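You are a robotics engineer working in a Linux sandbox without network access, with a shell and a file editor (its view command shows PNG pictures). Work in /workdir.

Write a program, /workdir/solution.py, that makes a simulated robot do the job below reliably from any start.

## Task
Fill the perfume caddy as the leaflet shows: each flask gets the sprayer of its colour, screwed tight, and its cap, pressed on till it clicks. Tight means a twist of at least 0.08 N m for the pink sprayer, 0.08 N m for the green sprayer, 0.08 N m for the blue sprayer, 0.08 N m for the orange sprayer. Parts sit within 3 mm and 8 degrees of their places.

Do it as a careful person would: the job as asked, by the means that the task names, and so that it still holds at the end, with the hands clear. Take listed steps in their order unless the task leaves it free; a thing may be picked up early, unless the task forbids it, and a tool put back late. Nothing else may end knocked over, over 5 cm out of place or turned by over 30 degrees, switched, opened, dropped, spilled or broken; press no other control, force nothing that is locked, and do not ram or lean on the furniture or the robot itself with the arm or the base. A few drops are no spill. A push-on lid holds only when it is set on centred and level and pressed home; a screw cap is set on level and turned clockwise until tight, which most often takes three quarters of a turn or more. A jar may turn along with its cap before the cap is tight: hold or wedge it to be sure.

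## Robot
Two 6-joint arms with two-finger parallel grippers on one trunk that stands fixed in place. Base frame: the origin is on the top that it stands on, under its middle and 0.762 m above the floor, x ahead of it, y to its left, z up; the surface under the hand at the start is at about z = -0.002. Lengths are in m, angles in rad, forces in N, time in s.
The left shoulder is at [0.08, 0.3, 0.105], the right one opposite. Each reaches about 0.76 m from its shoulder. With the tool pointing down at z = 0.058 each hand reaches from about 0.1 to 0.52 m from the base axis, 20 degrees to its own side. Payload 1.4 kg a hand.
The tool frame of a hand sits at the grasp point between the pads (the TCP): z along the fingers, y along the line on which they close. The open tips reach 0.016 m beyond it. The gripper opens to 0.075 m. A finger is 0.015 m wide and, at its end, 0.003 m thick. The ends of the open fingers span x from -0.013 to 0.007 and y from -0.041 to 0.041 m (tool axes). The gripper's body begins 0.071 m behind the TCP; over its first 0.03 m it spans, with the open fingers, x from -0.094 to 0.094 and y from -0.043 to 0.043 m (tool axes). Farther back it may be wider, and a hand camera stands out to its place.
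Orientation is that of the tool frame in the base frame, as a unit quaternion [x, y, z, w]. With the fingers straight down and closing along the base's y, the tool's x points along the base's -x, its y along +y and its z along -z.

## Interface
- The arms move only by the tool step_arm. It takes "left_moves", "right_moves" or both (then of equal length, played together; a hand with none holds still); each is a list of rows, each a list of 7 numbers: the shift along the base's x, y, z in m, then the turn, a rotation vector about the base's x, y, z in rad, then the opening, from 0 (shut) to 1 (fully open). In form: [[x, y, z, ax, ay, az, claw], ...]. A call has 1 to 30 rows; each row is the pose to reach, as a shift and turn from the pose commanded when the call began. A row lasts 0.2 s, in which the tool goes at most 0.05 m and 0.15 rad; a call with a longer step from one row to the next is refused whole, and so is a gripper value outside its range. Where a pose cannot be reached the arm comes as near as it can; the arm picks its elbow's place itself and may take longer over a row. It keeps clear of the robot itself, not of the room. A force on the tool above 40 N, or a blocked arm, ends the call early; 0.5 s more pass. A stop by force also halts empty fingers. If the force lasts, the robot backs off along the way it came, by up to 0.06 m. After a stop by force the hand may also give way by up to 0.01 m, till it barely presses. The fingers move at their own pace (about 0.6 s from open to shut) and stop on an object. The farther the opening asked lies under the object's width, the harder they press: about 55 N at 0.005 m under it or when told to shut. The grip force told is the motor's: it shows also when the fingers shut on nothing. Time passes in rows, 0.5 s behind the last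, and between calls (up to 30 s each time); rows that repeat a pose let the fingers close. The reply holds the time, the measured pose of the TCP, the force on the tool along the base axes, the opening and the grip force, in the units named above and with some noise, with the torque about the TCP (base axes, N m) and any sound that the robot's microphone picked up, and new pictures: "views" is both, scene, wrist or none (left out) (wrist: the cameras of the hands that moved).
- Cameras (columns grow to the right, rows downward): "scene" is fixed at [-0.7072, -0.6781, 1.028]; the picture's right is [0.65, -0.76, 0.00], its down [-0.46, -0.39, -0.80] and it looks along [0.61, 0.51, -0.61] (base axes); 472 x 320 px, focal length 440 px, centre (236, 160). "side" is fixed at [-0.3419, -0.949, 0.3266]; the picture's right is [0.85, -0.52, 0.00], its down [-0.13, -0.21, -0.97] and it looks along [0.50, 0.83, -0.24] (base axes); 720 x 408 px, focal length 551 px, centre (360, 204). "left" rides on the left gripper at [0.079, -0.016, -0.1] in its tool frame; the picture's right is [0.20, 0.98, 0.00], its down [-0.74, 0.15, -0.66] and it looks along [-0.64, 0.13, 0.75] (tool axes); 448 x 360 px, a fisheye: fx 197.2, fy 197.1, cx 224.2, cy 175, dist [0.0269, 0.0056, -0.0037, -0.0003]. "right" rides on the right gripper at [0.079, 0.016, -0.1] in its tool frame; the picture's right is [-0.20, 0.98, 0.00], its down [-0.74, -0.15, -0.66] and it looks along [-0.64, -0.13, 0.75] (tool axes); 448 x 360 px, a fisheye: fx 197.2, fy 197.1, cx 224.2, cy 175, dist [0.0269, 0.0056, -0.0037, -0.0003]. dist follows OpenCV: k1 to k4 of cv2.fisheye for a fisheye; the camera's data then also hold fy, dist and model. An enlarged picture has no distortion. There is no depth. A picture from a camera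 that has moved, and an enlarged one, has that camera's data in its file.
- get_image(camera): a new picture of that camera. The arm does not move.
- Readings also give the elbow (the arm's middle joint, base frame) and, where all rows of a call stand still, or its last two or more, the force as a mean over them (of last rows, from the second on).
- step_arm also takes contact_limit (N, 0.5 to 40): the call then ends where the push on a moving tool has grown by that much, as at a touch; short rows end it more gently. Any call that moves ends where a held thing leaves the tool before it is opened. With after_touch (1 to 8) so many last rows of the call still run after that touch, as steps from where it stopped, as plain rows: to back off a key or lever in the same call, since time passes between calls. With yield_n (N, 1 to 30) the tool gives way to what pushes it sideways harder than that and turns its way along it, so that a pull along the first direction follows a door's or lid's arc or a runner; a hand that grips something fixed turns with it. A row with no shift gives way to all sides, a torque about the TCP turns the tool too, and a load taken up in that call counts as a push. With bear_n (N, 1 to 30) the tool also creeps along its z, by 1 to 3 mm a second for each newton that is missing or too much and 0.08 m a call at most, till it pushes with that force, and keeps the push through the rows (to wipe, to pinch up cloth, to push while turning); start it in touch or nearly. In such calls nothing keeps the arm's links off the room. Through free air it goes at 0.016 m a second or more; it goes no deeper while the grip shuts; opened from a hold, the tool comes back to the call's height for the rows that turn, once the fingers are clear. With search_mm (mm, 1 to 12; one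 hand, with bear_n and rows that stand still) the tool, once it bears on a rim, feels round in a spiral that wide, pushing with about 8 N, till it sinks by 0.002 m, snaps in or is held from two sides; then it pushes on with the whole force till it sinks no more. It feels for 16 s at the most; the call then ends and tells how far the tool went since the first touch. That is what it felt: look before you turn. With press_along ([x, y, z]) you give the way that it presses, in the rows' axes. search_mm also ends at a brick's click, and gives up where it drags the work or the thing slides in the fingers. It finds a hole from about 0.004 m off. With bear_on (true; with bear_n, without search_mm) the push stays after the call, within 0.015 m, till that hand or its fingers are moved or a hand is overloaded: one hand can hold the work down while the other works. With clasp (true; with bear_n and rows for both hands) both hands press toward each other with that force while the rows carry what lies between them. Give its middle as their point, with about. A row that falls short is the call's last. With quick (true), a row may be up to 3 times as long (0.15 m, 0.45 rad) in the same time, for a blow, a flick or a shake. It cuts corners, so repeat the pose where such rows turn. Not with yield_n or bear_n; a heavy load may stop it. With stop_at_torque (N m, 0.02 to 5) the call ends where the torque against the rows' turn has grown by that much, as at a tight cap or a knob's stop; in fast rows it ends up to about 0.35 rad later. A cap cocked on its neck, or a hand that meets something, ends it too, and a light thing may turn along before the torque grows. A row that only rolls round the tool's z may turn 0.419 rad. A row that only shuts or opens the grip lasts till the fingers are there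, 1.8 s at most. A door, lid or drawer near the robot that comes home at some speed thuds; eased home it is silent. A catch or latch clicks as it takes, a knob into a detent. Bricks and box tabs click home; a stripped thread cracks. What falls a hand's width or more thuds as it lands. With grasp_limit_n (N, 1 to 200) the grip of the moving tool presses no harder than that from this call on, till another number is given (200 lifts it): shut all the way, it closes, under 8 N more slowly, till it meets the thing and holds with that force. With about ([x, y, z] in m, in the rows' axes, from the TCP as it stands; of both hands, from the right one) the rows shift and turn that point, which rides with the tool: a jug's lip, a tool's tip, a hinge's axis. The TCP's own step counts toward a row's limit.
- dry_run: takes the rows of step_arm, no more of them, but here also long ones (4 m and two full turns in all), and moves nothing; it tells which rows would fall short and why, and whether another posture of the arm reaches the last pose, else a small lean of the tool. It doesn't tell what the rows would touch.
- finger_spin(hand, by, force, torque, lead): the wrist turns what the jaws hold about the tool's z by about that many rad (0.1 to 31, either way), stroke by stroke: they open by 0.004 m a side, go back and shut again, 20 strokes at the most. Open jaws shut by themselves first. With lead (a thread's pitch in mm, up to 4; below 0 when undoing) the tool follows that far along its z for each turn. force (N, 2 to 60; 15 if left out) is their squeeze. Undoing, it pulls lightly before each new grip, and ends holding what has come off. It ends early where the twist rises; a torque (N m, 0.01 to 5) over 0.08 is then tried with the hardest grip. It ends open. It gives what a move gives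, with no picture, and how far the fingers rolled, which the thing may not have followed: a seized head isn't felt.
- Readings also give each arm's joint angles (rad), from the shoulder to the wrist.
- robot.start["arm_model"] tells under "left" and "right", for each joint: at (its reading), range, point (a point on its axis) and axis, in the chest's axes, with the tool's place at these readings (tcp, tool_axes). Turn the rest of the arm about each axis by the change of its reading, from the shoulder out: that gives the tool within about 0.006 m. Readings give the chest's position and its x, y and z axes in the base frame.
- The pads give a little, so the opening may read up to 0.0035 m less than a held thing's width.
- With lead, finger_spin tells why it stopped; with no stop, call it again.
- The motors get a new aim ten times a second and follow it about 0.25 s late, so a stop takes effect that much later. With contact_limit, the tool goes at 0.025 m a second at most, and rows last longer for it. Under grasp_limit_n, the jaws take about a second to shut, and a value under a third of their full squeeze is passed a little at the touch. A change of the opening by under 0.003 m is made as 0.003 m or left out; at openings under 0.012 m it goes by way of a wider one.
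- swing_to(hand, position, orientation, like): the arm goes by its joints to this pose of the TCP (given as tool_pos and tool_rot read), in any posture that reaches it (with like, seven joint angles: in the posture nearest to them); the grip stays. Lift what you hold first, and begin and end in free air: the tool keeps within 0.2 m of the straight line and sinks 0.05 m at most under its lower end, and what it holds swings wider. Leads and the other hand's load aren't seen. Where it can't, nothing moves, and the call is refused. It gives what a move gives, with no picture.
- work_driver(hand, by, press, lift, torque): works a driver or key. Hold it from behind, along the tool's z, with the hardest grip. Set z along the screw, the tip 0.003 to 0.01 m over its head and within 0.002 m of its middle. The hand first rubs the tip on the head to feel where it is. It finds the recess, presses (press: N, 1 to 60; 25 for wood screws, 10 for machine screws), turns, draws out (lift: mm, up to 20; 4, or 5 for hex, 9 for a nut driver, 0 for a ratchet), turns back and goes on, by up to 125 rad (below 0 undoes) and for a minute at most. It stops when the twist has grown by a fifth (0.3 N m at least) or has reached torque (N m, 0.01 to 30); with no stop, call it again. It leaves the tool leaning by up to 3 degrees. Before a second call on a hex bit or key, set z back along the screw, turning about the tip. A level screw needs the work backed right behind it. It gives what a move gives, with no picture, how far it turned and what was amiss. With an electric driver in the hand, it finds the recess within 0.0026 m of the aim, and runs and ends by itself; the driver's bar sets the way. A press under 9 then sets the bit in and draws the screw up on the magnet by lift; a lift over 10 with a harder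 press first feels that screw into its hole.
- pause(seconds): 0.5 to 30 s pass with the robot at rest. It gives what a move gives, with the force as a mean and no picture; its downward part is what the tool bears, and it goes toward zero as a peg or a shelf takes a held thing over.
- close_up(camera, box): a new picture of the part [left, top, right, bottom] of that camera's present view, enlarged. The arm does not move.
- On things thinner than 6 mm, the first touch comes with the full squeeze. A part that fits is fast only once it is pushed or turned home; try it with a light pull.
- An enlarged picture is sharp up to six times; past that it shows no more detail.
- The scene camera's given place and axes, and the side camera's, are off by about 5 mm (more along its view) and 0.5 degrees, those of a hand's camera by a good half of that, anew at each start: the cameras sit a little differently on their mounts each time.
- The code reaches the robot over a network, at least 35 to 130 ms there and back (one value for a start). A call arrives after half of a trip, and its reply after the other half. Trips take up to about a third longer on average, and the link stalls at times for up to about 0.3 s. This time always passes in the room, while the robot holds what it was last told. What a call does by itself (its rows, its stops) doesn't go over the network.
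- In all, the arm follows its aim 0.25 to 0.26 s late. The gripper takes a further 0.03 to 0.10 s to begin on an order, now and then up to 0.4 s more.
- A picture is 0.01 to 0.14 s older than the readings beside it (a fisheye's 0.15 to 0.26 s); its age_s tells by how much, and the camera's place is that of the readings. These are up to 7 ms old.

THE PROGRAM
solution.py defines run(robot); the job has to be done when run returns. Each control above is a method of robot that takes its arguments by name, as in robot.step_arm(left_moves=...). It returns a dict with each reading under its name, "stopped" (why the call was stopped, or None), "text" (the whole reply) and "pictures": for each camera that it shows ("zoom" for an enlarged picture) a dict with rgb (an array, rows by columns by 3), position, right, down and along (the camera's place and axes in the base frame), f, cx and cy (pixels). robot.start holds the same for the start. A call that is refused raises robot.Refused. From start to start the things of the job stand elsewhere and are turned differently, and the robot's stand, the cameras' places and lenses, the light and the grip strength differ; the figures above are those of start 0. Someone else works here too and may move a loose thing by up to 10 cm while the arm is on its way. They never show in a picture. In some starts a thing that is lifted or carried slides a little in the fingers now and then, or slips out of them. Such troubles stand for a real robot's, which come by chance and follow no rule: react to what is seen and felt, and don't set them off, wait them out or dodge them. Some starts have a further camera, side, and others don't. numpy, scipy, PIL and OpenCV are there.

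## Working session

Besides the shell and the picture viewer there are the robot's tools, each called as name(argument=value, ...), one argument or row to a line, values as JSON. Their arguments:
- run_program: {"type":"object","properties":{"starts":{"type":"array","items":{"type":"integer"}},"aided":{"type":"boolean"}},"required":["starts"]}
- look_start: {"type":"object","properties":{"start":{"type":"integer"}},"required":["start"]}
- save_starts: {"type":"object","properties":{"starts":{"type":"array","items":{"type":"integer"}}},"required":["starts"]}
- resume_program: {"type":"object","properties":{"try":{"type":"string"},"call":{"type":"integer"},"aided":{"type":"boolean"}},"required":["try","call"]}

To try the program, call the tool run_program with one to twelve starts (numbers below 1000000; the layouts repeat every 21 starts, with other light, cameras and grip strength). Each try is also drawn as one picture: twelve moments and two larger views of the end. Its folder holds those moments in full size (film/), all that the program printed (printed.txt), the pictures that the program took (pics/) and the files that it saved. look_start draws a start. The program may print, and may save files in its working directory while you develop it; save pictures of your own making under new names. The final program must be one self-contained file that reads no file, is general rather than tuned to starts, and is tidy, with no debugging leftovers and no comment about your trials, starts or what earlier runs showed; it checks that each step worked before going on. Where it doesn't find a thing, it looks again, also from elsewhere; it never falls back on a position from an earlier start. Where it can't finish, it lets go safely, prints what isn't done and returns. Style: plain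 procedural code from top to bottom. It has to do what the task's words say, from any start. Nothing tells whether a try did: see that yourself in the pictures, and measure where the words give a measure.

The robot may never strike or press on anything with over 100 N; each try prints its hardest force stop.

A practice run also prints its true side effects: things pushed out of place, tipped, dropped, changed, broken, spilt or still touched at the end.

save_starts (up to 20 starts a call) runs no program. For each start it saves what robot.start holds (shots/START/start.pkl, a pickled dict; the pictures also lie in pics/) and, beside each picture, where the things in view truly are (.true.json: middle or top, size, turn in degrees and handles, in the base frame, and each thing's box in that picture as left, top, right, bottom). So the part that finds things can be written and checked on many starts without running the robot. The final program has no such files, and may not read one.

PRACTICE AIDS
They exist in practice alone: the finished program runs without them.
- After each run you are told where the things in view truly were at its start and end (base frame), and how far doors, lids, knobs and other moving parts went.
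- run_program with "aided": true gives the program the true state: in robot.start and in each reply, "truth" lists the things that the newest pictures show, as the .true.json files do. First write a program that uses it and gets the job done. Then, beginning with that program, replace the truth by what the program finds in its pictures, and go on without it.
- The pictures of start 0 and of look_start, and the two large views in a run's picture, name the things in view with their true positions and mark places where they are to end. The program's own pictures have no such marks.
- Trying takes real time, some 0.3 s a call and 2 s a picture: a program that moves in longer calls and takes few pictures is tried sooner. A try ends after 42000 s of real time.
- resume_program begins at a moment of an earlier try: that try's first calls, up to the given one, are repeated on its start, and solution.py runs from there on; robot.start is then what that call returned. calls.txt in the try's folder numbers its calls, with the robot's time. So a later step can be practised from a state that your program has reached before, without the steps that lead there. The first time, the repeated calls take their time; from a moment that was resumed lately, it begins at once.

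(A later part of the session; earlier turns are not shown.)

```bash
cd /workdir && cat src/08_room.py src/09_grips.py
```

```text
# ---------------------------------------------------------------- keeping clear

def finger_balls():
    """Rows of (x, y, z, radius) in mm that fill a finger."""
    balls, z = [], 14.5
    while z > -62:
        back, thickness = [np.interp(z, *np.array(FINGER_SECTIONS)[::-1, [0, k]].T) for k in (1, 2)]
        radius, step = thickness / 2, max(3.2, 0.6 * thickness)
        balls += [(x, radius, z, radius + 0.03 * (16 - z))
                  for x in np.linspace(back + radius, 7 - radius, int((7 - back - thickness) / step) + 2)]
        z -= step
    return np.array(balls)


FINGER_BALLS = finger_balls() * MM
PALM_BALLS = MM * np.vstack([np.c_[box(np.linspace(-80, 0, 6), np.linspace(-35, 35, 5), (-77,)), np.full(30, 13)],
                             [(-44, 0, z, 35) for z in (-105, -130, -155, -180)], [(-78, 0, -100, 23)]])


def hand_balls(arm, width):
    camera = np.linspace((87, -17 * arm.side, -110, 21), (0, -17 * arm.side, -135, 14), 6) * MM
    return np.vstack([PALM_BALLS, camera, *[(FINGER_BALLS + (0, width / 2, 0, 0)) * (1, side, 1, 1) for side in (-1, 1)]])


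def part_balls(part, pose):
    """Balls that fill a part, with the part at this pose."""
    balls = []
    for piece in part.solids[:3]:
        low, high = piece.corners[:, 2].min(), piece.corners[:, 2].max()
        radius = norm(piece.corners[:, :2]).max()
        ball = min(radius, 5 * MM, (high - low) / 2)
        heights = np.linspace(low + ball, high - ball, int((high - low) / (6 * MM)) + 1)
        points = lathe(*[(radius - ball, z) for z in heights], sides=8 if radius > ball else 1)
        balls.append(np.c_[to_world(pose, points), np.full(len(points), ball)])
    return np.vstack(balls)


def limb_balls(arm, q):
    """Middles and radii of balls along the wrist, the forearm and the upper arm."""
    shoulder, elbow, end, wrist, link = arm_points(q)
    middles = np.concatenate([np.linspace(wrist + 0.063 * link[..., 0], wrist, 3), [(wrist + end) / 2 + 0.035 * link[..., 0]],
                              np.linspace(end, elbow, 8), np.linspace(elbow, shoulder, 7), [shoulder - 0.03 * Z]])
    return to_world(arm.base, np.moveaxis(middles, 0, -2)), np.repeat([0.04, 0.042, 0.048], [4, 8, 8])


def arm_balls(arm, q, balls):
    """Middles and radii of the balls of a whole arm, given those that ride with its tool."""
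    poses = forward(arm.base, q)
    limbs, radii = limb_balls(arm, q)
    riding = balls[:, :3] @ np.swapaxes(poses[..., :3, :3], -1, -2) + poses[..., None, :3, 3]
    return np.concatenate([riding, limbs], -2), np.r_[balls[:, 3], radii]


def room_around(world, points, radii, bodies, enough=0.02):
    """How far balls are from the table, the clutter and the bodies, up to `enough`."""
    local = to_local(world.board.pose, points)
    room = np.minimum(local[:, 2] - TABLE_TOP * MM, norm(points[:, :2]) - 0.055) - radii
    cells = np.round((local - SPACE_LOW) / CELL).astype(int)
    inside = np.flatnonzero(((cells >= 0) & (cells < world.room.shape)).all(1))
    room[inside] = np.minimum(room[inside], world.room[tuple(cells[inside].T)] - radii[inside])
    lows, highs = [np.ascontiguousarray(local.T + way * (radii + enough)) for way in (-1, 1)]
    least, most = lows.min(1), highs.max(1)
    for body in bodies:
        pose = invert(world.board.pose) @ body.pose
        for pieces in [body.solids] if body.radius < 0.1 else [[piece] for piece in body.solids if piece.radius > 0.024]:
            corners = to_world(pose, np.vstack([piece.corners for piece in pieces]))
            low, high = corners.min(0), corners.max(0)
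            if (least < high).all() and (most > low).all():
                near = np.flatnonzero(((lows < high[:, None]) & (highs > low[:, None])).all(0))
                apart = distance(Record(pose=pose, solids=pieces), local[near]) - radii[near]
                room[near] = np.minimum(room[near], apart)
    return np.minimum(room, enough)


def riding_balls(arm):
    balls = hand_balls(arm, max(arm.width, arm.opening))
    return np.vstack([balls, part_balls(arm.held, arm.grip)]) if arm.held else balls


def clearance(world, arm, q, balls, bodies, other=None):
    """For each row of joint angles, how far the arm stays from the things, itself and the other arm."""
    room = np.full(len(q), -0.05)
    possible = joint_room(arm, q) > 0.02
    if possible.any():
        middles, radii = arm_balls(arm, q[possible], balls)
        around = room_around(world, middles.reshape(-1, 3), np.tile(radii, len(middles)), bodies).reshape(-1, len(radii))
        if other:
            centres, sizes = arm_balls(other, joints(other), riding_balls(other))
            for size in np.unique(np.ceil(sizes / 0.012)):
                alike = np.ceil(sizes / 0.012) == size
                apart, _ = cKDTree(centres[alike]).query(middles, distance_upper_bound=0.08 + sizes[alike].max())
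                around = np.minimum(around, apart - radii - sizes[alike].max() - 0.01)
        outer = np.r_[0:len(PALM_BALLS) + 6, len(balls) - 1:len(balls) + 3]
        own = norm(middles[:, outer, None] - middles[:, None, -7:]) - radii[outer, None] - radii[-7:]
        room[possible] = np.minimum(around.min(1), own.min((1, 2)))
    return room


def span(change):
    """About how far a change of the joint angles moves the hand."""
    return norm(change * [0.35, 0.35, 0.35, 0.25, 0.18, 0.13])


def plan_path(world, arm, goal):
    """Joint angles to pass through on a clear way to the goal, or None.

    Two random trees grow from the ends till they meet. The margin that is kept
    widens from what the ends have, so that the hand can leave and enter tight places.
    """
    ends = np.array([joints(arm), goal])
    around = riding_balls(arm), others_than(world, arm.held), arm.other
    at_ends = np.maximum(clearance(world, arm, ends, *around), -0.01) - 1.5 * MM

    def clear_stretch(start, end):
        q = np.linspace(start, end, int(span(end - start) / 0.008) + 2)[1:]
        needed = np.minimum(margin, (at_ends + 10 * margin * span(q[:, None] - ends)).min(1))
        count = np.cumprod(clearance(world, arm, q, *around) >= needed).sum()
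        return q[:count], count == len(q)

    for margin in (0.016, 0.008):
        trees = [[[ends[0]]], [[ends[1]]]]
        for tried in range(160):
            aim = goal if not tried else ends[0] + (goal - ends[0]) * RANDOM.uniform(0, 1, 6) * RANDOM.choice([0, 1, 1]) \
                + RANDOM.normal(0, 0.15 + tried / 300, 6) - 0.2 * np.eye(6)[1]
            for tree in trees if tried % 2 == 0 else trees[::-1]:
                branch = min(tree, key=lambda each: span(each[-1] - aim))
                stretch, whole = clear_stretch(branch[-1], aim)
                aim = stretch[-1 if whole else len(stretch) * 2 // 3] if len(stretch) else branch[-1]
                tree.append(branch + [aim])
            if whole:
                path, way = [ends[0]], trees[0][-1][1:] + trees[1][-1][-2::-1]
                while way:
                    farthest = next(k for k in range(len(way))[::-1] if not k or clear_stretch(path[-1], way[k])[1])
                    path, way = path + [way[farthest]], way[farthest + 1:]
                return path[1:]
    return None


# ---------------------------------------------------------------- choosing grips

HOPELESS, DETOUR = -100.0, -14.0
FINGER_GAP = 5 * MM
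PITCHES = np.arange(-80, 81, 5) * DEG

# Where a part can be held: lowest, best and highest place on its axis, its width there (mm), a penalty.
HOLDS = dict(flask=[(4, 10, 19, 28, 0)],
             sprayer=[(-3, 0, 5, 21.8, 0), (15, 17, 20, 13, 4), (-51, -25, -17, 3.2, 4)],
             cap=[(-2, 3, 11, 25.1, 0)],
             funnel=[(12, 13.5, 15.5, 6.1, 0), (-12, -10.5, -9, 32, 3)],
             dropper=[(0, 2.5, 4, 17, 0), (14, 18, 23, 13.2, 4)])
# Height of a part's origin over the caddy when it is in place, and how far it goes in (mm).
SEATED = dict(flask=12, sprayer=50.5, cap=67.2, funnel=18, dropper=5.3)
ENTRY = dict(flask=22, sprayer=49.5, cap=14, funnel=7, dropper=21.2)


def bearer(world, part):
    """What the part goes into or onto."""
    kind = dict(sprayer="flask", cap="sprayer").get(part.kind)
    return next((each for each in world.parts if (each.kind, each.colour) == (kind, part.colour)), world.caddy)


def seat(world, part):
    """Where the leaflet wants the part."""
    x, y = (POCKETS[part.colour], 0) if part.colour else BOSS if part.kind == "funnel" else HOLE
    if getattr(bearer(world, part), "seated", False):
        x, y, _ = to_local(world.caddy.pose, bearer(world, part).pose[:3, 3])
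    return world.caddy.pose @ frame(np.array([x, y, SEATED[part.kind]]) * MM)


def spun(part, poses, spin):
    """The poses turned about the part's axis, as far as its shape allows."""
    return poses @ frame(rotation=turn(Z, spin - wrap(spin, np.pi / 2) * (part.kind == "flask")))


def gripping(poses, height, depth, lean, skew):
    """Tool poses that close along y of the part's poses, with the fingertips `depth` past its axis."""
    across = poses[..., :3, 1]
    ahead = unit(np.cross(across, Z))
    axes = np.stack([ahead, across, np.cross(ahead, across)], -1) @ turn(X, skew) @ turn(Y, lean) @ DOWN
    point = poses[..., :3, 3] + poses[..., :3, 2] * np.expand_dims(height, -1)
    return frame(point, axes) @ frame(np.multiply.outer(depth - 16 * MM, Z) - MM * X)


def pitch_in_hand(tools, poses):
    return np.arctan2(dot(tools[..., :3, 0], poses[..., :3, 2]), -dot(tools[..., :3, 2], poses[..., :3, 2]))


def stroke_worth(world, arm, part, tools, ways, width):
    """How easily the open hand gets to the tool poses from the ends of the ways, and back."""
    q = inverse(arm.base, shifted(tools, 2 * MM * Z + ways * np.linspace(0, 1, 9)[:, None, None] ** 1.3))
    spare = joint_room(arm, q).min(0)
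    rooms = np.zeros(q.shape[:2]) + np.where((spare > 0.06) & (tools[:, 2, 2] < -0.3), 20, -40 + 10 * spare)
    balls, others = hand_balls(arm, width + 2 * FINGER_GAP), others_than(world, part)
    for k in range(len(q)):
        hopeful = rooms.min(0) > -4
        rooms[k, hopeful] = clearance(world, arm, q[k, hopeful], balls, others) / MM
    room = rooms.min(0)
    return (1.5 * np.minimum(room - 2, 0) + 0.6 * np.minimum(room - 7, 0) + 0.15 * np.minimum(rooms[-1] - 16, 0)
            - 3 * ramp(spare, 0.3, 0.05) - 3 * np.arccos(np.clip(-tools[:, 2, 2], -1, 1)) ** 2)


def seating(world, arm, part, grips, width):
    """For each pose of the part in the hand: the worth of the best way to seat it, and its spin."""
    spins = np.arange(0, 360, 90 if part.kind == "flask" else 10 if len(grips) > 1 else 3) * DEG
    tools = spun(part, seat(world, part), spins) @ invert(grips)[:, None]
    worth = stroke_worth(world, arm, part, tools.reshape(-1, 4, 4), (ENTRY[part.kind] + 10) * MM * Z, width)
    worth = worth.reshape(len(grips), -1)
    return worth.max(1), spins[worth.argmax(1)]


def seating_by_pitch(world, arm, part, hold):
    _, height, _, width, _ = np.multiply(hold, MM)
    worth, _ = seating(world, arm, part, invert(gripping(np.eye(4), height, 6 * MM, PITCHES, 0)), width)
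    return ndimage.minimum_filter1d(worth, 3) / 4 + 3 * worth / 4 + HOPELESS * (width < 5 * MM)


def best_pick(world, arm, part, hold):
    """The best way for the arm to take the part by this hold."""
    lowest, best, highest, width, _ = np.multiply(hold, MM)
    onward, others, load = seating_by_pitch(world, arm, part, hold), others_than(world, part), part_balls(part, part.pose)
    wider = Record(pose=part.pose, solids=[piece for piece in part.solids if np.ptp(piece.corners[:, 1]) > width + 2 * MM])
    pads = hand_balls(arm, width)
    pads = pads[norm(pads[:, :3]) < 0.06]
    loose = not (part.kind == "sprayer" and part.pose[2, 2] > 0.9)

    def stroke(height, depth, spin, lean, skew, slant, length):
        poses = spun(part, part.pose, spin)
        return gripping(poses, height, depth, lean, skew), -gripping(poses, 0, 0, slant, skew)[..., :3, 2] * length[..., None]

    def worth(height, depth, spin, lean, skew, slant, length):
        tools, ways = stroke(height, depth, spin, lean, skew, slant, length)
        total = (np.maximum(np.interp(pitch_in_hand(tools, part.pose), PITCHES, onward, HOPELESS, HOPELESS), DETOUR)
                 - 2 * ((height - best) / (highest - lowest)) ** 2 - 0.5 * (6 - depth / MM) - 14 * np.abs(skew)
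                 - 4 * slant ** 2 - 12 * tools[:, 2, 1] ** 2 + 30 * (length - 0.075) - hold[-1] + HOPELESS * (np.abs(tools[:, 2, 1]) > 0.65))
        good = total > HOPELESS
        total[good] += stroke_worth(world, arm, part, tools[good], ways[good], width)
        good = total > max(total.max() - 25, HOPELESS)
        if good.any():
            moved = load[:, :3] + ways[good, None] * np.linspace(0, 1, 9)[:, None, None, None]
            room = room_around(world, moved.reshape(-1, 3), np.resize(load[:, 3], moved.size // 3), others)
            room = room.reshape(moved.shape[:3]).min(2) / MM
            total[good] += 2 * loose * (room.min(0) - room[0]) + 0.2 * np.minimum(room[-1] - 14, 0)
            if wider.solids:
                points = pads[:, :3] @ np.swapaxes(tools[good, :3, :3], 1, 2) + tools[good, None, :3, 3]
                total[good] += 2 * np.minimum((distance(wider, points) - pads[:, 3]).min(1) / MM - 2, 0)
        return np.where(good, total, total - 25)

    values, total = search(worth, (lowest, highest), (3.5 * MM, 6 * MM), (-3.5, 3.5), (-1.1, 1.1),
                           np.multiply((-0.45, 0.45), loose and part.kind != "flask"), np.multiply((-0.9, 0.9), loose),
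                           (0.035 if loose else 0.055, 0.075))
    pose, way = stroke(*values)
    return Record(arm=arm, tool=pose, way=way, width=width, worth=total, values=values)


def choose_pick(world, part):
    """The best way to take the part; lesser holds are weighed only where they could win."""
    best = Record(worth=HOPELESS)
    for hold in HOLDS[part.kind]:
        for arm in world.arms:
            if best.worth < -hold[-1] - 3 and norm(part.pose[:3, 3] - arm.base[:3, 3]) < 0.66:
                best = max(best, best_pick(world, arm, part, hold), key=lambda pick: pick.worth)
    return best


def choose_stopover(world, arm):
    """A free place on the board for the held part, turned so that it can be taken to its seat from there."""
    part, hold = arm.held, HOLDS[arm.held.kind][0]
    posture = turn(Y, 0 if part.upright else np.pi / 2)
    load, others = part_balls(part, np.eye(4)), others_than(world, part)
    level = BOARD_TOP * MM - (part.corners @ posture.T)[:, 2].min()
    first = heading(to_local(frame(rotation=arm.grip[:3, :3]), Y)) - np.pi / 2

    def lying(x, y, yaw):
        return world.board.pose @ frame(np.stack([x, y, 0 * x + level], -1), turn(Z, yaw) @ posture)

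    def laid(poses, roll):
        return spun(part, poses, first + roll - 0.7 * wrap(roll, np.pi) * (not part.upright))

    def worth(x, y, yaw, roll, flip, lean):
        poses = lying(x, y, yaw)
        tools = gripping(spun(part, poses, np.pi * flip.round()), hold[1] * MM, 6 * MM, lean, 0 * lean)
        total = np.interp(pitch_in_hand(tools, poses), PITCHES, onward, HOPELESS, HOPELESS)
        for user, uses, width in ((taker, tools, hold[3] * MM), (arm, laid(poses, roll) @ invert(arm.grip), arm.width)):
            good = total > -35
            total[~good] += HOPELESS
            total[good] += stroke_worth(world, user, part, uses[good], 0.04 * Z, width)
        points = load[:, :3] @ np.swapaxes(poses[good, :3, :3], 1, 2) + poses[good, None, :3, 3]
        points[..., 2] = world.board.pose[2, 3] + (BOARD_TOP + 20) * MM
        if good.any():
            room = room_around(world, points.reshape(-1, 3), np.zeros(points.size // 3), others)
            total[good] += room.reshape(len(points), -1).min(1) / MM - 20
        return total

    options = []
    for taker in world.arms:
        onward = seating_by_pitch(world, taker, part, hold)
        options.append(search(worth, (-0.44, -0.19), (-0.05, 0.04), (-3.5, 3.5), (-1.57, 4.71), (0, 1), (-0.9, 0.9), count=6000))
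    values, total = max(options, key=lambda option: option[1])
    return Record(pose=laid(lying(*values[:3]), values[3]), worth=total)
```

```bash
cd /workdir && cat src/10_looking.py src/11_handling.py
```

```text
# ---------------------------------------------------------------- moving and looking

# Tool poses high over the table for the first survey: x, y, z (m), look and lean (degrees).
SURVEY = dict(
    right=[(0.27, -0.30, 0.15, 0, 0), (0.22, -0.41, 0.15, -5, 0), (0.28, -0.46, 0.17, -60, -10),
           (0.36, -0.42, 0.15, -115, 20), (0.39, -0.44, 0.16, -10, -8), (0.37, -0.42, 0.15, 75, 10),
           (0.22, -0.43, 0.15, 65, 20), (0.30, -0.29, 0.15, 95, 25), (0.30, -0.13, 0.14, 135, 5),
           (0.26, -0.03, 0.17, 60, -10), (0.265, -0.04, 0.14, -35, 18), (0.24, -0.16, 0.17, 0, -8),
           (0.29, -0.20, 0.14, -80, -15), (0.28, -0.27, 0.13, 30, 8)],
    left=[(0.27, 0.30, 0.15, 0, 0), (0.21, 0.28, 0.15, 40, 0), (0.33, 0.28, 0.15, 100, 20),
          (0.34, 0.32, 0.17, -15, -8), (0.32, 0.30, 0.15, -95, 25), (0.22, 0.24, 0.15, -70, 0),
          (0.30, 0.12, 0.14, -135, 5), (0.27, -0.04, 0.16, -90, -15), (0.26, -0.07, 0.17, -45, -22),
          (0.26, 0.04, 0.135, 30, 18), (0.28, 0.14, 0.14, 65, -15), (0.24, 0.16, 0.15, -5, 0)])
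ALIKE = 0.33
BOARD_CREEP = np.array([MM, MM, 0, 0, 0, 0.1 * DEG])


class Setback(Exception):
    """A step that didn't work out, and may be tried anew."""


def survey_joints(arm):
    rows = np.array(SURVEY[arm.name])
    return inverse(arm.base, tool_pose(rows[:, :3], rows[:, 3] * DEG, rows[:, 4] * DEG))


def parking_joints(arm):
    return inverse(arm.base, tool_pose([0.2, 0.38 * arm.side, 0.15], 0.5 * arm.side))


def straight(arm, pose, pace=0.4, **options):
    return follow(arm, inverse(arm.base, line(tool(arm), pose)), pace, **options)


def set_opening(arm, opening, **options):
    send(arm, [arm.command], opening, **options)


def go(world, arm, goal):
    """Moves to these joint angles by a clear way."""
    path = plan_path(world, arm, goal)
    if path is None:
        raise Setback(f"no clear way for the {arm.name} arm")
    for q in path:
        stopped = follow(arm, q, 0.7 if arm.held else 1.0)
        if stopped:
            raise Setback(f"the {arm.name} arm stopped on its way: {stopped}")


def park(world, arm):
    if span(joints(arm) - parking_joints(arm)) > 0.03:
        go(world, arm, parking_joints(arm))


def scenery(world, *parts):
    """Everything but the given parts that may hide something from a camera."""
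    return others_than(world, *parts) + [body for arm in world.arms for body in hand_bodies(tool(arm), arm.width)]


def survey(robot):
    """Looks over the table with both hands, calibrates the arms and finds the things."""
    left, right = arms = [make_arm(robot, name) for name in ("left", "right")]
    left.other, right.other, stops = right, left, []
    for arm in arms:
        straight(arm, tool_pose([0.25, 0.3 * arm.side, 0.15]), 1.0)
    for arm in (right, left):
        for q in survey_joints(arm):
            follow(arm, q)
            stops.append(make_stop(arm, overview(arm)))
        follow(arm, parking_joints(arm))
    matches, wide = match_stops(stops), [stop.views[0] for stop in stops]
    align_stops(stops, matches)
    rig, _ = find_rig(wide)
    adopt(align_to_rig(stops, rig, (8 * MM, 5 * MM, 3 * MM), matches))
    parts = [make_part(kind, colour) for kind in ("flask", "sprayer", "cap") for colour in COLOURS]
    world = Record(arms=arms, rig=rig, board=make_body("board", board_solids(), rig.pose), chest=find_chest(wide, rig)[0],
                   caddy=make_body("caddy", caddy_solids(), rig.pose), parts=parts + [make_part("funnel"), make_part("dropper")])
    for arm in arms:
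        learn_light(arm, wide, rig)
        arm.doubt[BASE, BASE] += np.diag(BOARD_CREEP ** 2)
    space, views = paint_space(wide, world), [view for stop in stops for view in stop.views]
    for part in world.parts:
        part.guesses = [fit.pose for fit in sightings(world, part, views, space) if fit.likeness > ALIKE - 0.08]
        part.pose = part.guesses.pop(0) if part.guesses else None
    note_clutter(world, space)
    return world


def resting_view(arm):
    """The wide picture, once the arm has come to rest."""
    send(arm, [arm.command])
    return wide_view(arm)


def overview(arm):
    return [resting_view(arm), zoom_view(arm, [100, 8, 230, 160]), zoom_view(arm, [218, 8, 348, 160])]


def take_bearings(world, arm, views):
    """Trims the arm's calibration on the rig for this posture, and notes parts that have gone."""
    stop = make_stop(arm, views)
    align_to_rig([stop], world.rig, (4 * MM, 2.5 * MM), others=scenery(world, world.board, world.caddy))
    arm.slack = stop.slack
    carry_along(arm)
    eye = stop.pose[:3, 3]
    for part in world.parts:
        if part.pose is not None and norm(part.pose[:3, 3] - eye) < 0.35:
            points = to_world(part.pose, (part.core.corners + part.core.middle) / 2)
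            if in_picture(views[0], points).all() and not hidden(points, eye, scenery(world, part), 2 * MM).any():
                bare = look_up(painted(views[0], "ground"), project(views[0], points)).mean() > 0.8
                part.missed = part.missed + 1 if bare else 0
    return views


def look(world, arm, points):
    """An enlarged picture of the points."""
    return take_bearings(world, arm, [view for view in (resting_view(arm), view_of(arm, points)) if view])[-1]


def viewpoint(world, arm, points, blocking, unlike=(), steep=0.65, nearest=0.16):
    """Joint angles from which the arm's camera sees the points, along none of the `unlike` lines."""
    middle, here, balls, others = points.mean(0), joints(arm), riding_balls(arm), others_than(world, arm.held)

    def aimed(facing, lean, skew, apart, up, aside):
        target = arm.mount[:3, 3] + unit(np.stack([up, aside, 1 + 0 * up], -1)) * apart[..., None]
        return frame(middle, turn(Z, facing) @ turn(X, skew) @ turn(Y, lean) @ DOWN) @ frame(-target)

    def worth(*values):
        poses = aimed(*values)
        q, eyes = inverse(arm.base, poses), (poses @ arm.mount)[:, :3, 3]
        lowest = (poses @ frame([(0, 0, 0.016), (-0.095, 0, -0.048)])[:, None])[..., 2, 3].min(0) - world.board.pose[2, 3]
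        total = (HOPELESS - 20 * values[3] - 3 * span(q - here) - 6 * np.abs(unit(eyes - middle)[:, 2] - steep)
                 - 10 * ramp(lowest, 0.052, 0.02))
        for sight in unlike:
            total -= 12 * np.maximum(np.abs(unit(eyes - middle) @ unit(sight)) - 0.5, 0)
        good = joint_room(arm, q) > 0.08
        total[good] += np.minimum(clearance(world, arm, q[good], balls, others, arm.other) / MM - 17, 0) - HOPELESS
        total[good] -= 14 * np.mean([hidden(eyes[good], point, blocking, 2 * MM) for point in points], 0)
        return total

    values, _ = search(worth, (-3.1, 3.1), (-1.1, 0.7), (-0.6, 0.6), (nearest, 0.34), (-0.45, -0.05), (-0.3, 0.3))
    q = inverse(arm.base, aimed(*values))
    if clearance(world, arm, q[None], balls, others, arm.other)[0] < 8 * MM:
        raise Setback(f"no place for the {arm.name} arm to look from")
    return q


def spine(part):
    """A few points along the part's axis."""
    return to_world(part.pose, np.outer(np.linspace(part.corners[:, 2].min(), part.corners[:, 2].max(), 7)[1:-1], Z))


def surroundings(part, margin):
    return (to_world(part.pose, part.corners)[::3, None] + box(*[(-margin, margin)] * 3)).reshape(-1, 3)


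def nearest_arm(world, point):
    return min(world.arms, key=lambda arm: norm(arm.base[:3, 3] - point))


def find_mouth(cap, views, others):
    """Turns a cap end over end if the views speak for its bore being at the other end."""
    poses, evidence = [cap.pose, cap.pose @ frame(0.4 * MM * Z, turn(Y, np.pi))], []
    for pose in poses:
        bore = make_body("bore", cap.solids[1:], pose)
        facing = [view for view in views if unit(pose[:3, 3] - view.pose[:3, 3]) @ pose[:3, 2] > 0.4]
        support = refine(bore, facing, np.repeat([0.4 * MM, 0.03], 3), (2 * MM,), others)
        evidence.append(support - 0.3 if support else 0)
    cap.pose = poses[np.argmax(evidence)]
    return evidence


def inspect(world, part):
    """Looks from two sides or more at where the part is thought to be, and tells whether it is there."""
    arm, others, part.views = nearest_arm(world, part.pose[:3, 3]), others_than(world, part), []
    park(world, arm.other)

    def look_from_elsewhere(unlike):
        go(world, arm, viewpoint(world, arm, spine(part), others, unlike))
        part.views.append(look(world, arm, surroundings(part, 14 * MM)))

    look_from_elsewhere([])
    for _ in range(2):
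        look_from_elsewhere([view.pose[:3, 3] - part.pose[:3, 3] for view in part.views])
        _, poses = likely_poses(world, part, part.views, to_world(part.pose, part.core.middle))
        fit = fit_part(part, [part.pose] + poses, part.views, others)
        moved, part.pose, part.likeness, part.missed = norm(spine(fit) - spine(part)).max(), fit.pose, fit.likeness, 0
        if fit.likeness < ALIKE - 0.1 or fit.likeness > ALIKE + 0.1 and moved < 8 * MM:
            break
    if part.kind == "cap" and part.likeness > ALIKE:
        if abs(part.pose[2, 2]) < 0.7:
            look_from_elsewhere([Z, np.cross(Z, part.pose[:3, 2])])
            refine(part, part.views, np.repeat([2 * MM, 0.1], 3), others=others)
        find_mouth(part, part.views, others)
    return part.likeness > ALIKE


def try_guesses(world, part, guesses):
    """Inspects the guessed poses in turn till the part is found."""
    for part.pose in guesses:
        try:
            if inspect(world, part):
                return True
        except Setback as setback:
            print(setback)
    part.pose = None
    return False


def guesses_from(world, part, stops):
    space = paint_space([views[0] for views in stops], world)
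    return [fit.pose for fit in sightings(world, part, sum(stops, []), space) if fit.likeness > ALIKE - 0.08]


def locate(world, part):
    """Finds the part: where it was thought to be, else around there, else anywhere on the table."""
    stops, guesses, part.guesses = [], part.guesses, []
    if part.pose is not None:
        around = part.pose[:3, 3] * (1, 1, 0) + box((-0.06, 0, 0.06), (-0.06, 0, 0.06), (world.board.pose[2, 3] - 0.015,))
        if try_guesses(world, part, [part.pose] + guesses):
            return
        arm = nearest_arm(world, around[4])
        for _ in range(4):
            sights = [views[0].pose[:3, 3] - around[4] for views in stops]
            go(world, arm, viewpoint(world, arm, around, others_than(world), sights, 0.8, 0.27))
            stops.append(take_bearings(world, arm, [resting_view(arm), view_of(arm, 2 * around - around[4])]))
        if try_guesses(world, part, guesses_from(world, part, stops)[:2]):
            return
    for arm in world.arms:
        park(world, arm.other)
        places = survey_joints(arm)
        for q in places[clearance(world, arm, places, riding_balls(arm), others_than(world), arm.other) > 0.012]:
            go(world, arm, q)
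            stops.append(take_bearings(world, arm, overview(arm)))
    if not try_guesses(world, part, guesses_from(world, part, stops)):
        raise Setback(f"the {part.name} is nowhere to be seen")


# ---------------------------------------------------------------- handling the parts

SQUEEZE, SCREWING_SQUEEZE, HARDEST_PRESS = 25, 32, 34
THREAD_PITCH, SCREWED_DOWN, TIGHT_TWIST = 2.4 * MM, 6 * MM, 0.16


def home_in(arm, goal, tolerance=0.8 * MM):
    """Takes out what the joints' friction has left of the way to the goal."""
    for _ in range(3):
        miss = difference(goal, tool(arm))
        if norm(miss[:3] * (1, 1, 0.5)) > tolerance:
            send(arm, [nudged(arm.command, 0.7 * np.clip(miss, -3 * MM, 3 * MM))])


def centred(grip):
    """A pose in the hand as the closing pads leave it: with its axis midway between them."""
    axis = grip[:3, 2]
    return frame(grip[:3, 3] * (1, 0, 1), rot(np.cross(axis, unit(axis * (1, 0, 1)))) @ grip[:3, :3])


def holds_on(arm):
    return max(arm.hold_width - 4.5 * MM, 0.8 * MM) < arm.width < arm.hold_width + 2.5 * MM


def take(world, part):
    """Grips the part and lifts it. Returns the arm that holds it."""
    pick = choose_pick(world, part)
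    if pick.worth < -60:
        raise Setback(f"no way to take the {part.name}")
    arm, grip = pick.arm, invert(pick.tool) @ part.pose
    park(world, arm.other)
    set_opening(arm, pick.width + 2 * FINGER_GAP)
    go(world, arm, inverse(arm.base, shifted(pick.tool, pick.way)))
    part.views = [look(world, arm, surroundings(part, 5 * MM))]
    support = refine(part, part.views, np.array([1, 1, 0.3, 3, 3, 8]) * MM, (3 * MM, 2 * MM), scenery(world, part))
    if 0 < support < 0.2:
        raise Setback(f"the {part.name} is no longer where it was")
    goal = part.pose @ invert(grip)
    arm.way_out, arm.hold_width = shifted(goal, pick.way), pick.width
    if straight(arm, shifted(goal, pick.way * 0.3), 0.3) or straight(arm, shifted(goal, MM * Z), 0.2):
        raise Setback(f"the hand met something on its way to the {part.name}")
    if norm(difference(tool(arm), goal)[:3]) > 6 * MM:
        raise Setback(f"the hand didn't get to the {part.name}")
    home_in(arm, goal)
    send(arm, [arm.command] * 3, 0, grasp_limit_n=SQUEEZE)
    if not holds_on(arm):
        raise Setback(f"the fingers didn't close on the {part.name} as planned")
    part.upright, part.seated = part.pose[2, 2] > 0.8 and part.kind != "sprayer", False
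    arm.held, arm.grip = part, centred(invert(tool(arm)) @ part.pose)
    if withdraw(arm) or not holds_on(arm):
        raise Setback(f"the {part.name} didn't come up with the hand")
    return arm


def withdraw(arm):
    """Leaves a tight place by the way that the hand came."""
    way_out, arm.way_out = arm.way_out, None
    return way_out is not None and straight(arm, way_out, 0.3)


def let_go(arm):
    set_opening(arm, max(arm.hold_width, arm.width) + 2 * FINGER_GAP)
    arm.held = None
    withdraw(arm)


def check_grip(world, arm, around, witness=False):
    """Measures how the held part sits in the hand, with the other hand's camera too if need be."""
    part = arm.held
    points = np.vstack([surroundings(part, 8 * MM), around])
    part.views = [look(world, arm, points)]
    if witness:
        watched = to_world(part.pose, np.outer(part.corners[:, 2].min() + np.array([-0.02, 0, 0.015, 0.03]), Z))
        sight = part.views[0].pose[:3, 3] - watched[1]
        go(world, arm.other, viewpoint(world, arm.other, watched, scenery(world, part, bearer(world, part)), [sight], 0.35))
        part.views.append(look(world, arm.other, points))
    refine(part, part.views, np.array([1.5, 1.5, 1.5, 50, 50, 50]) * MM, (5 * MM, 3 * MM, 2 * MM), scenery(world, part))
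    arm.grip = invert(tool(arm)) @ part.pose


def put_down(world, arm):
    """Lays the held part where it is easier to take."""
    park(world, arm.other)
    target = choose_stopover(world, arm).pose
    go(world, arm, inverse(arm.base, shifted(target @ invert(arm.grip), 0.04 * Z)))
    check_grip(world, arm, [target[:3, 3]])
    arm.way_out = tool(arm)
    straight(arm, shifted(target @ invert(arm.grip), 0.01 * Z), 0.3)
    straight(arm, target @ invert(arm.grip), 0.15)
    let_go(arm)


def lower(arm, goal, heights):
    """Lowers the hand through the heights over the goal, feeling around where it is held up."""
    drift, angles = np.zeros(3), np.arange(0, 19, 0.8)
    circles = turn(Z, angles)[:, 0] * np.interp(angles, (0, 12, 16, 18.4), (1, 2.8, 2.8, 0))[:, None] * MM
    for height in heights:
        allowed = max(height + 3 * MM, 2 * MM)
        stopped = straight(arm, shifted(goal, height * Z - drift), 0.15)
        if not stopped and difference(tool(arm), goal)[2] > allowed:
            stopped = follow(arm, inverse(arm.base, shifted(goal, circles + (height - 2 * MM) * Z)), 0.06)
        miss = difference(tool(arm), goal)[:3]
        if stopped or miss[2] > allowed:
            return False
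        drift = np.clip(drift + 0.3 * miss * (1, 1, 0), -MM, MM)
    return True


def set_in(world, arm):
    """Brings the held part to its seat and lets go of it there, unless it sits badly in the hand."""
    part, base, entry = arm.held, bearer(world, arm.held), ENTRY[arm.held.kind] * MM
    for attempt in range(4):
        (worth,), (spin,) = seating(world, arm, part, arm.grip[None], arm.hold_width)
        if worth < DETOUR - 4:
            break
        park(world, arm.other)
        target = spun(part, seat(world, part), spin)
        go(world, arm, inverse(arm.base, shifted(target, (entry + 12 * MM) * Z) @ invert(arm.grip)))
        check_grip(world, arm, surroundings(placed(part, target), 6 * MM), part.kind == "sprayer" or attempt > 0)
        if part.pose[2, 2] < np.cos(5 * DEG):
            continue
        refine(base, part.views, np.array([0.5, 0.5, 0.01, 0.01, 0.01, 2]) * MM, (2.5 * MM,), scenery(world, base))
        spin = heading(to_local(frame(rotation=seat(world, part)[:3, :3]), part.pose[:3, 0]))
        goal = spun(part, seat(world, part), spin) @ invert(arm.grip)
        arm.way_out = shifted(goal, (entry + 12 * MM) * Z)
        straight(arm, shifted(goal, (entry + 5 * MM) * Z), 0.15)
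        home_in(arm, shifted(goal, (entry + 4 * MM) * Z))
        if lower(arm, goal, [*np.arange(entry - 6 * MM, 3 * MM, -9 * MM), -2 * MM]):
            arm.way_out = shifted(goal, 0.03 * Z)
            let_go(arm)
            return True
        if withdraw(arm) or not holds_on(arm):
            raise Setback(f"the {part.name} left the hand over its seat")
    return False


def in_place(world, part):
    miss = to_local(seat(world, part), part.pose[:3, 3])
    low, high = (-8 * MM, 5 * MM) if part.kind == "sprayer" else (-3 * MM, 2 * MM)
    return norm(miss[:2]) < 2.4 * MM and low < miss[2] < high and part.pose[2, 2] > np.cos(6 * DEG)


def bring(world, part):
    """Takes the part to its seat, by way of the board where it has to be gripped anew."""
    for _ in range(5):
        locate(world, part)
        part.seated = in_place(world, part)
        if part.seated:
            return
        for other in world.parts:
            if other.missed > 1 and other.pose is not None:
                locate(world, other)
        arm = take(world, part)
        if not set_in(world, arm):
            put_down(world, arm)
    raise Setback(f"the {part.name} didn't get into its place")


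def twist(arm):
    """The torque in N m with which the wrist turns clockwise, beyond its own friction."""
    return (inverse(arm.given_base, arm.command) - arm.q - 2 * JOINT_LAG)[5] * JOINT_STIFFNESS[5]


def screw(world, sprayer):
    """Turns the sprayer clockwise by its collar, stroke by stroke, till it is tight."""
    arm, others = nearest_arm(world, sprayer.pose[:3, 3]), others_than(world, sprayer)
    arm.hold_width, facings = HOLDS["sprayer"][0][3] * MM, np.arange(170, -170, -5) * DEG
    top, lowest = sprayer.pose[:3, 3] + 12 * MM * Z, seat(world, sprayer)[2, 3] - SCREWED_DOWN + 12 * MM
    q = inverse(arm.base, tool_pose(top, facings))
    free = (clearance(world, arm, q, hand_balls(arm, 0.031), others) > 4 * MM) & (joint_room(arm, q) > 0.12)
    stretches = ndimage.label(free)[0]
    facings = facings[free & (stretches == np.bincount(stretches, free).argmax())]
    if len(facings) < 12:
        raise Setback(f"no room to turn the {sprayer.name}")
    park(world, arm.other)
    set_opening(arm, arm.hold_width + 2 * FINGER_GAP)
    go(world, arm, inverse(arm.base, tool_pose(top + 0.035 * Z, facings[0])))
    sprayer.views = [look(world, arm, surroundings(sprayer, 5 * MM))]
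    refine(sprayer, sprayer.views, np.array([1, 1, 0.3, 5, 5, 1]) * MM, (3 * MM, 2 * MM), scenery(world, sprayer))
    top, turned, tight = np.r_[sprayer.pose[:2, 3], top[2]], 0.0, False
    while not tight and turned < 24:
        straight(arm, tool_pose(top, facings[0]), 0.3)
        arm.way_out = shifted(tool(arm), 0.035 * Z)
        send(arm, [arm.command] * 2, 0, grasp_limit_n=SCREWING_SQUEEZE)
        follow(arm, inverse(arm.base, tool_pose(top - 3 * MM * Z, facings[:-6])), 1.2, stop_at_torque=TIGHT_TWIST)
        for facing in np.maximum(heading(-tool(arm)[:3, 0]) - np.arange(1, 5) * 8 * DEG, facings[-1] - 0.04):
            if not tight:
                follow(arm, inverse(arm.base, tool_pose(top - 2 * MM * Z, facing)))
                tight = twist(arm) > TIGHT_TWIST and arm.torque[2] > TIGHT_TWIST
        facing = heading(-tool(arm)[:3, 0])
        turned += facings[0] - facing
        top[2] = max(top[2] - THREAD_PITCH * (facings[0] - facing) / (2 * np.pi), lowest)
        set_opening(arm, arm.hold_width + 2 * FINGER_GAP)
        arm.way_out = shifted(tool(arm), 0.035 * Z)
        if not tight:
            follow(arm, inverse(arm.base, tool_pose(top, facings[facings > facing][::-1])), 1.2)
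    withdraw(arm)
    locate(world, sprayer)
    if not tight or to_local(seat(world, sprayer), sprayer.pose[:3, 3])[2] > 1.2 * MM - SCREWED_DOWN:
        raise Setback(f"the {sprayer.name} isn't screwed down tight")
    sprayer.fast = True


def press(world, cap):
    """Presses on the cap with shut fingertips, harder and harder, till it clicks."""
    arm, top = nearest_arm(world, cap.pose[:3, 3]), to_world(cap.pose, 14 * MM * Z)
    tools = tool_pose(top, np.arange(-180, 180, 10) * DEG) @ frame(np.array([-2, 0, -16]) * MM)
    worth = stroke_worth(world, arm, cap, tools, 0.02 * Z, 0) - 3 * span(inverse(arm.base, tools) - joints(arm))
    goal = tools[worth.argmax()]
    park(world, arm.other)
    set_opening(arm, 3 * MM)
    go(world, arm, inverse(arm.base, shifted(goal, 0.02 * Z)))
    look(world, arm, surroundings(cap, 0.02))
    arm.way_out = tool(arm)
    straight(arm, shifted(goal, 4 * MM * Z), 0.2)
    home_in(arm, shifted(goal, 3 * MM * Z))
    for force in np.linspace(6, HARDEST_PRESS, 8):
        stopped = follow(arm, pressing(arm, inverse(arm.base, goal), force, top), 0.2)
        if stopped or "snap" in arm.text or "click" in arm.text:
            break
    cap.fast = "snap" in arm.text or "click" in arm.text
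    follow(arm, inverse(arm.base, goal), 0.5)
    withdraw(arm)
    if not cap.fast:
        raise Setback(f"the {cap.name} didn't click")


def recover(world):
    """Gets both hands empty and out of tight places after a setback."""
    for arm in world.arms:
        if arm.held and holds_on(arm):
            withdraw(arm)
            put_down(world, arm)
        elif arm.opening < MM:
            let_go(arm)
        withdraw(arm)


def finished(part):
    return part.seated and (part.fast or part.kind not in ("sprayer", "cap"))


def work_on(world, part):
    for _ in range(5):
        try:
            recover(world)
            bring(world, part)
            if part.kind == "sprayer":
                screw(world, part)
            if part.kind == "cap":
                press(world, part)
            return
        except Setback as setback:
            print(f"Trying again: {setback}.")


def fill_caddy(world):
    for part in world.parts:
        base = bearer(world, part)
        if not finished(part) and (base is world.caddy or finished(base)):
            work_on(world, part)
    recover(world)
    for arm in world.arms:
        park(world, arm)


def run(robot):
    world = survey(robot)
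    fill_caddy(world)
    left = [part.name for part in world.parts if not finished(part)]
    print("Not done: " + ", ".join(left) if left else "The caddy is filled.")
```

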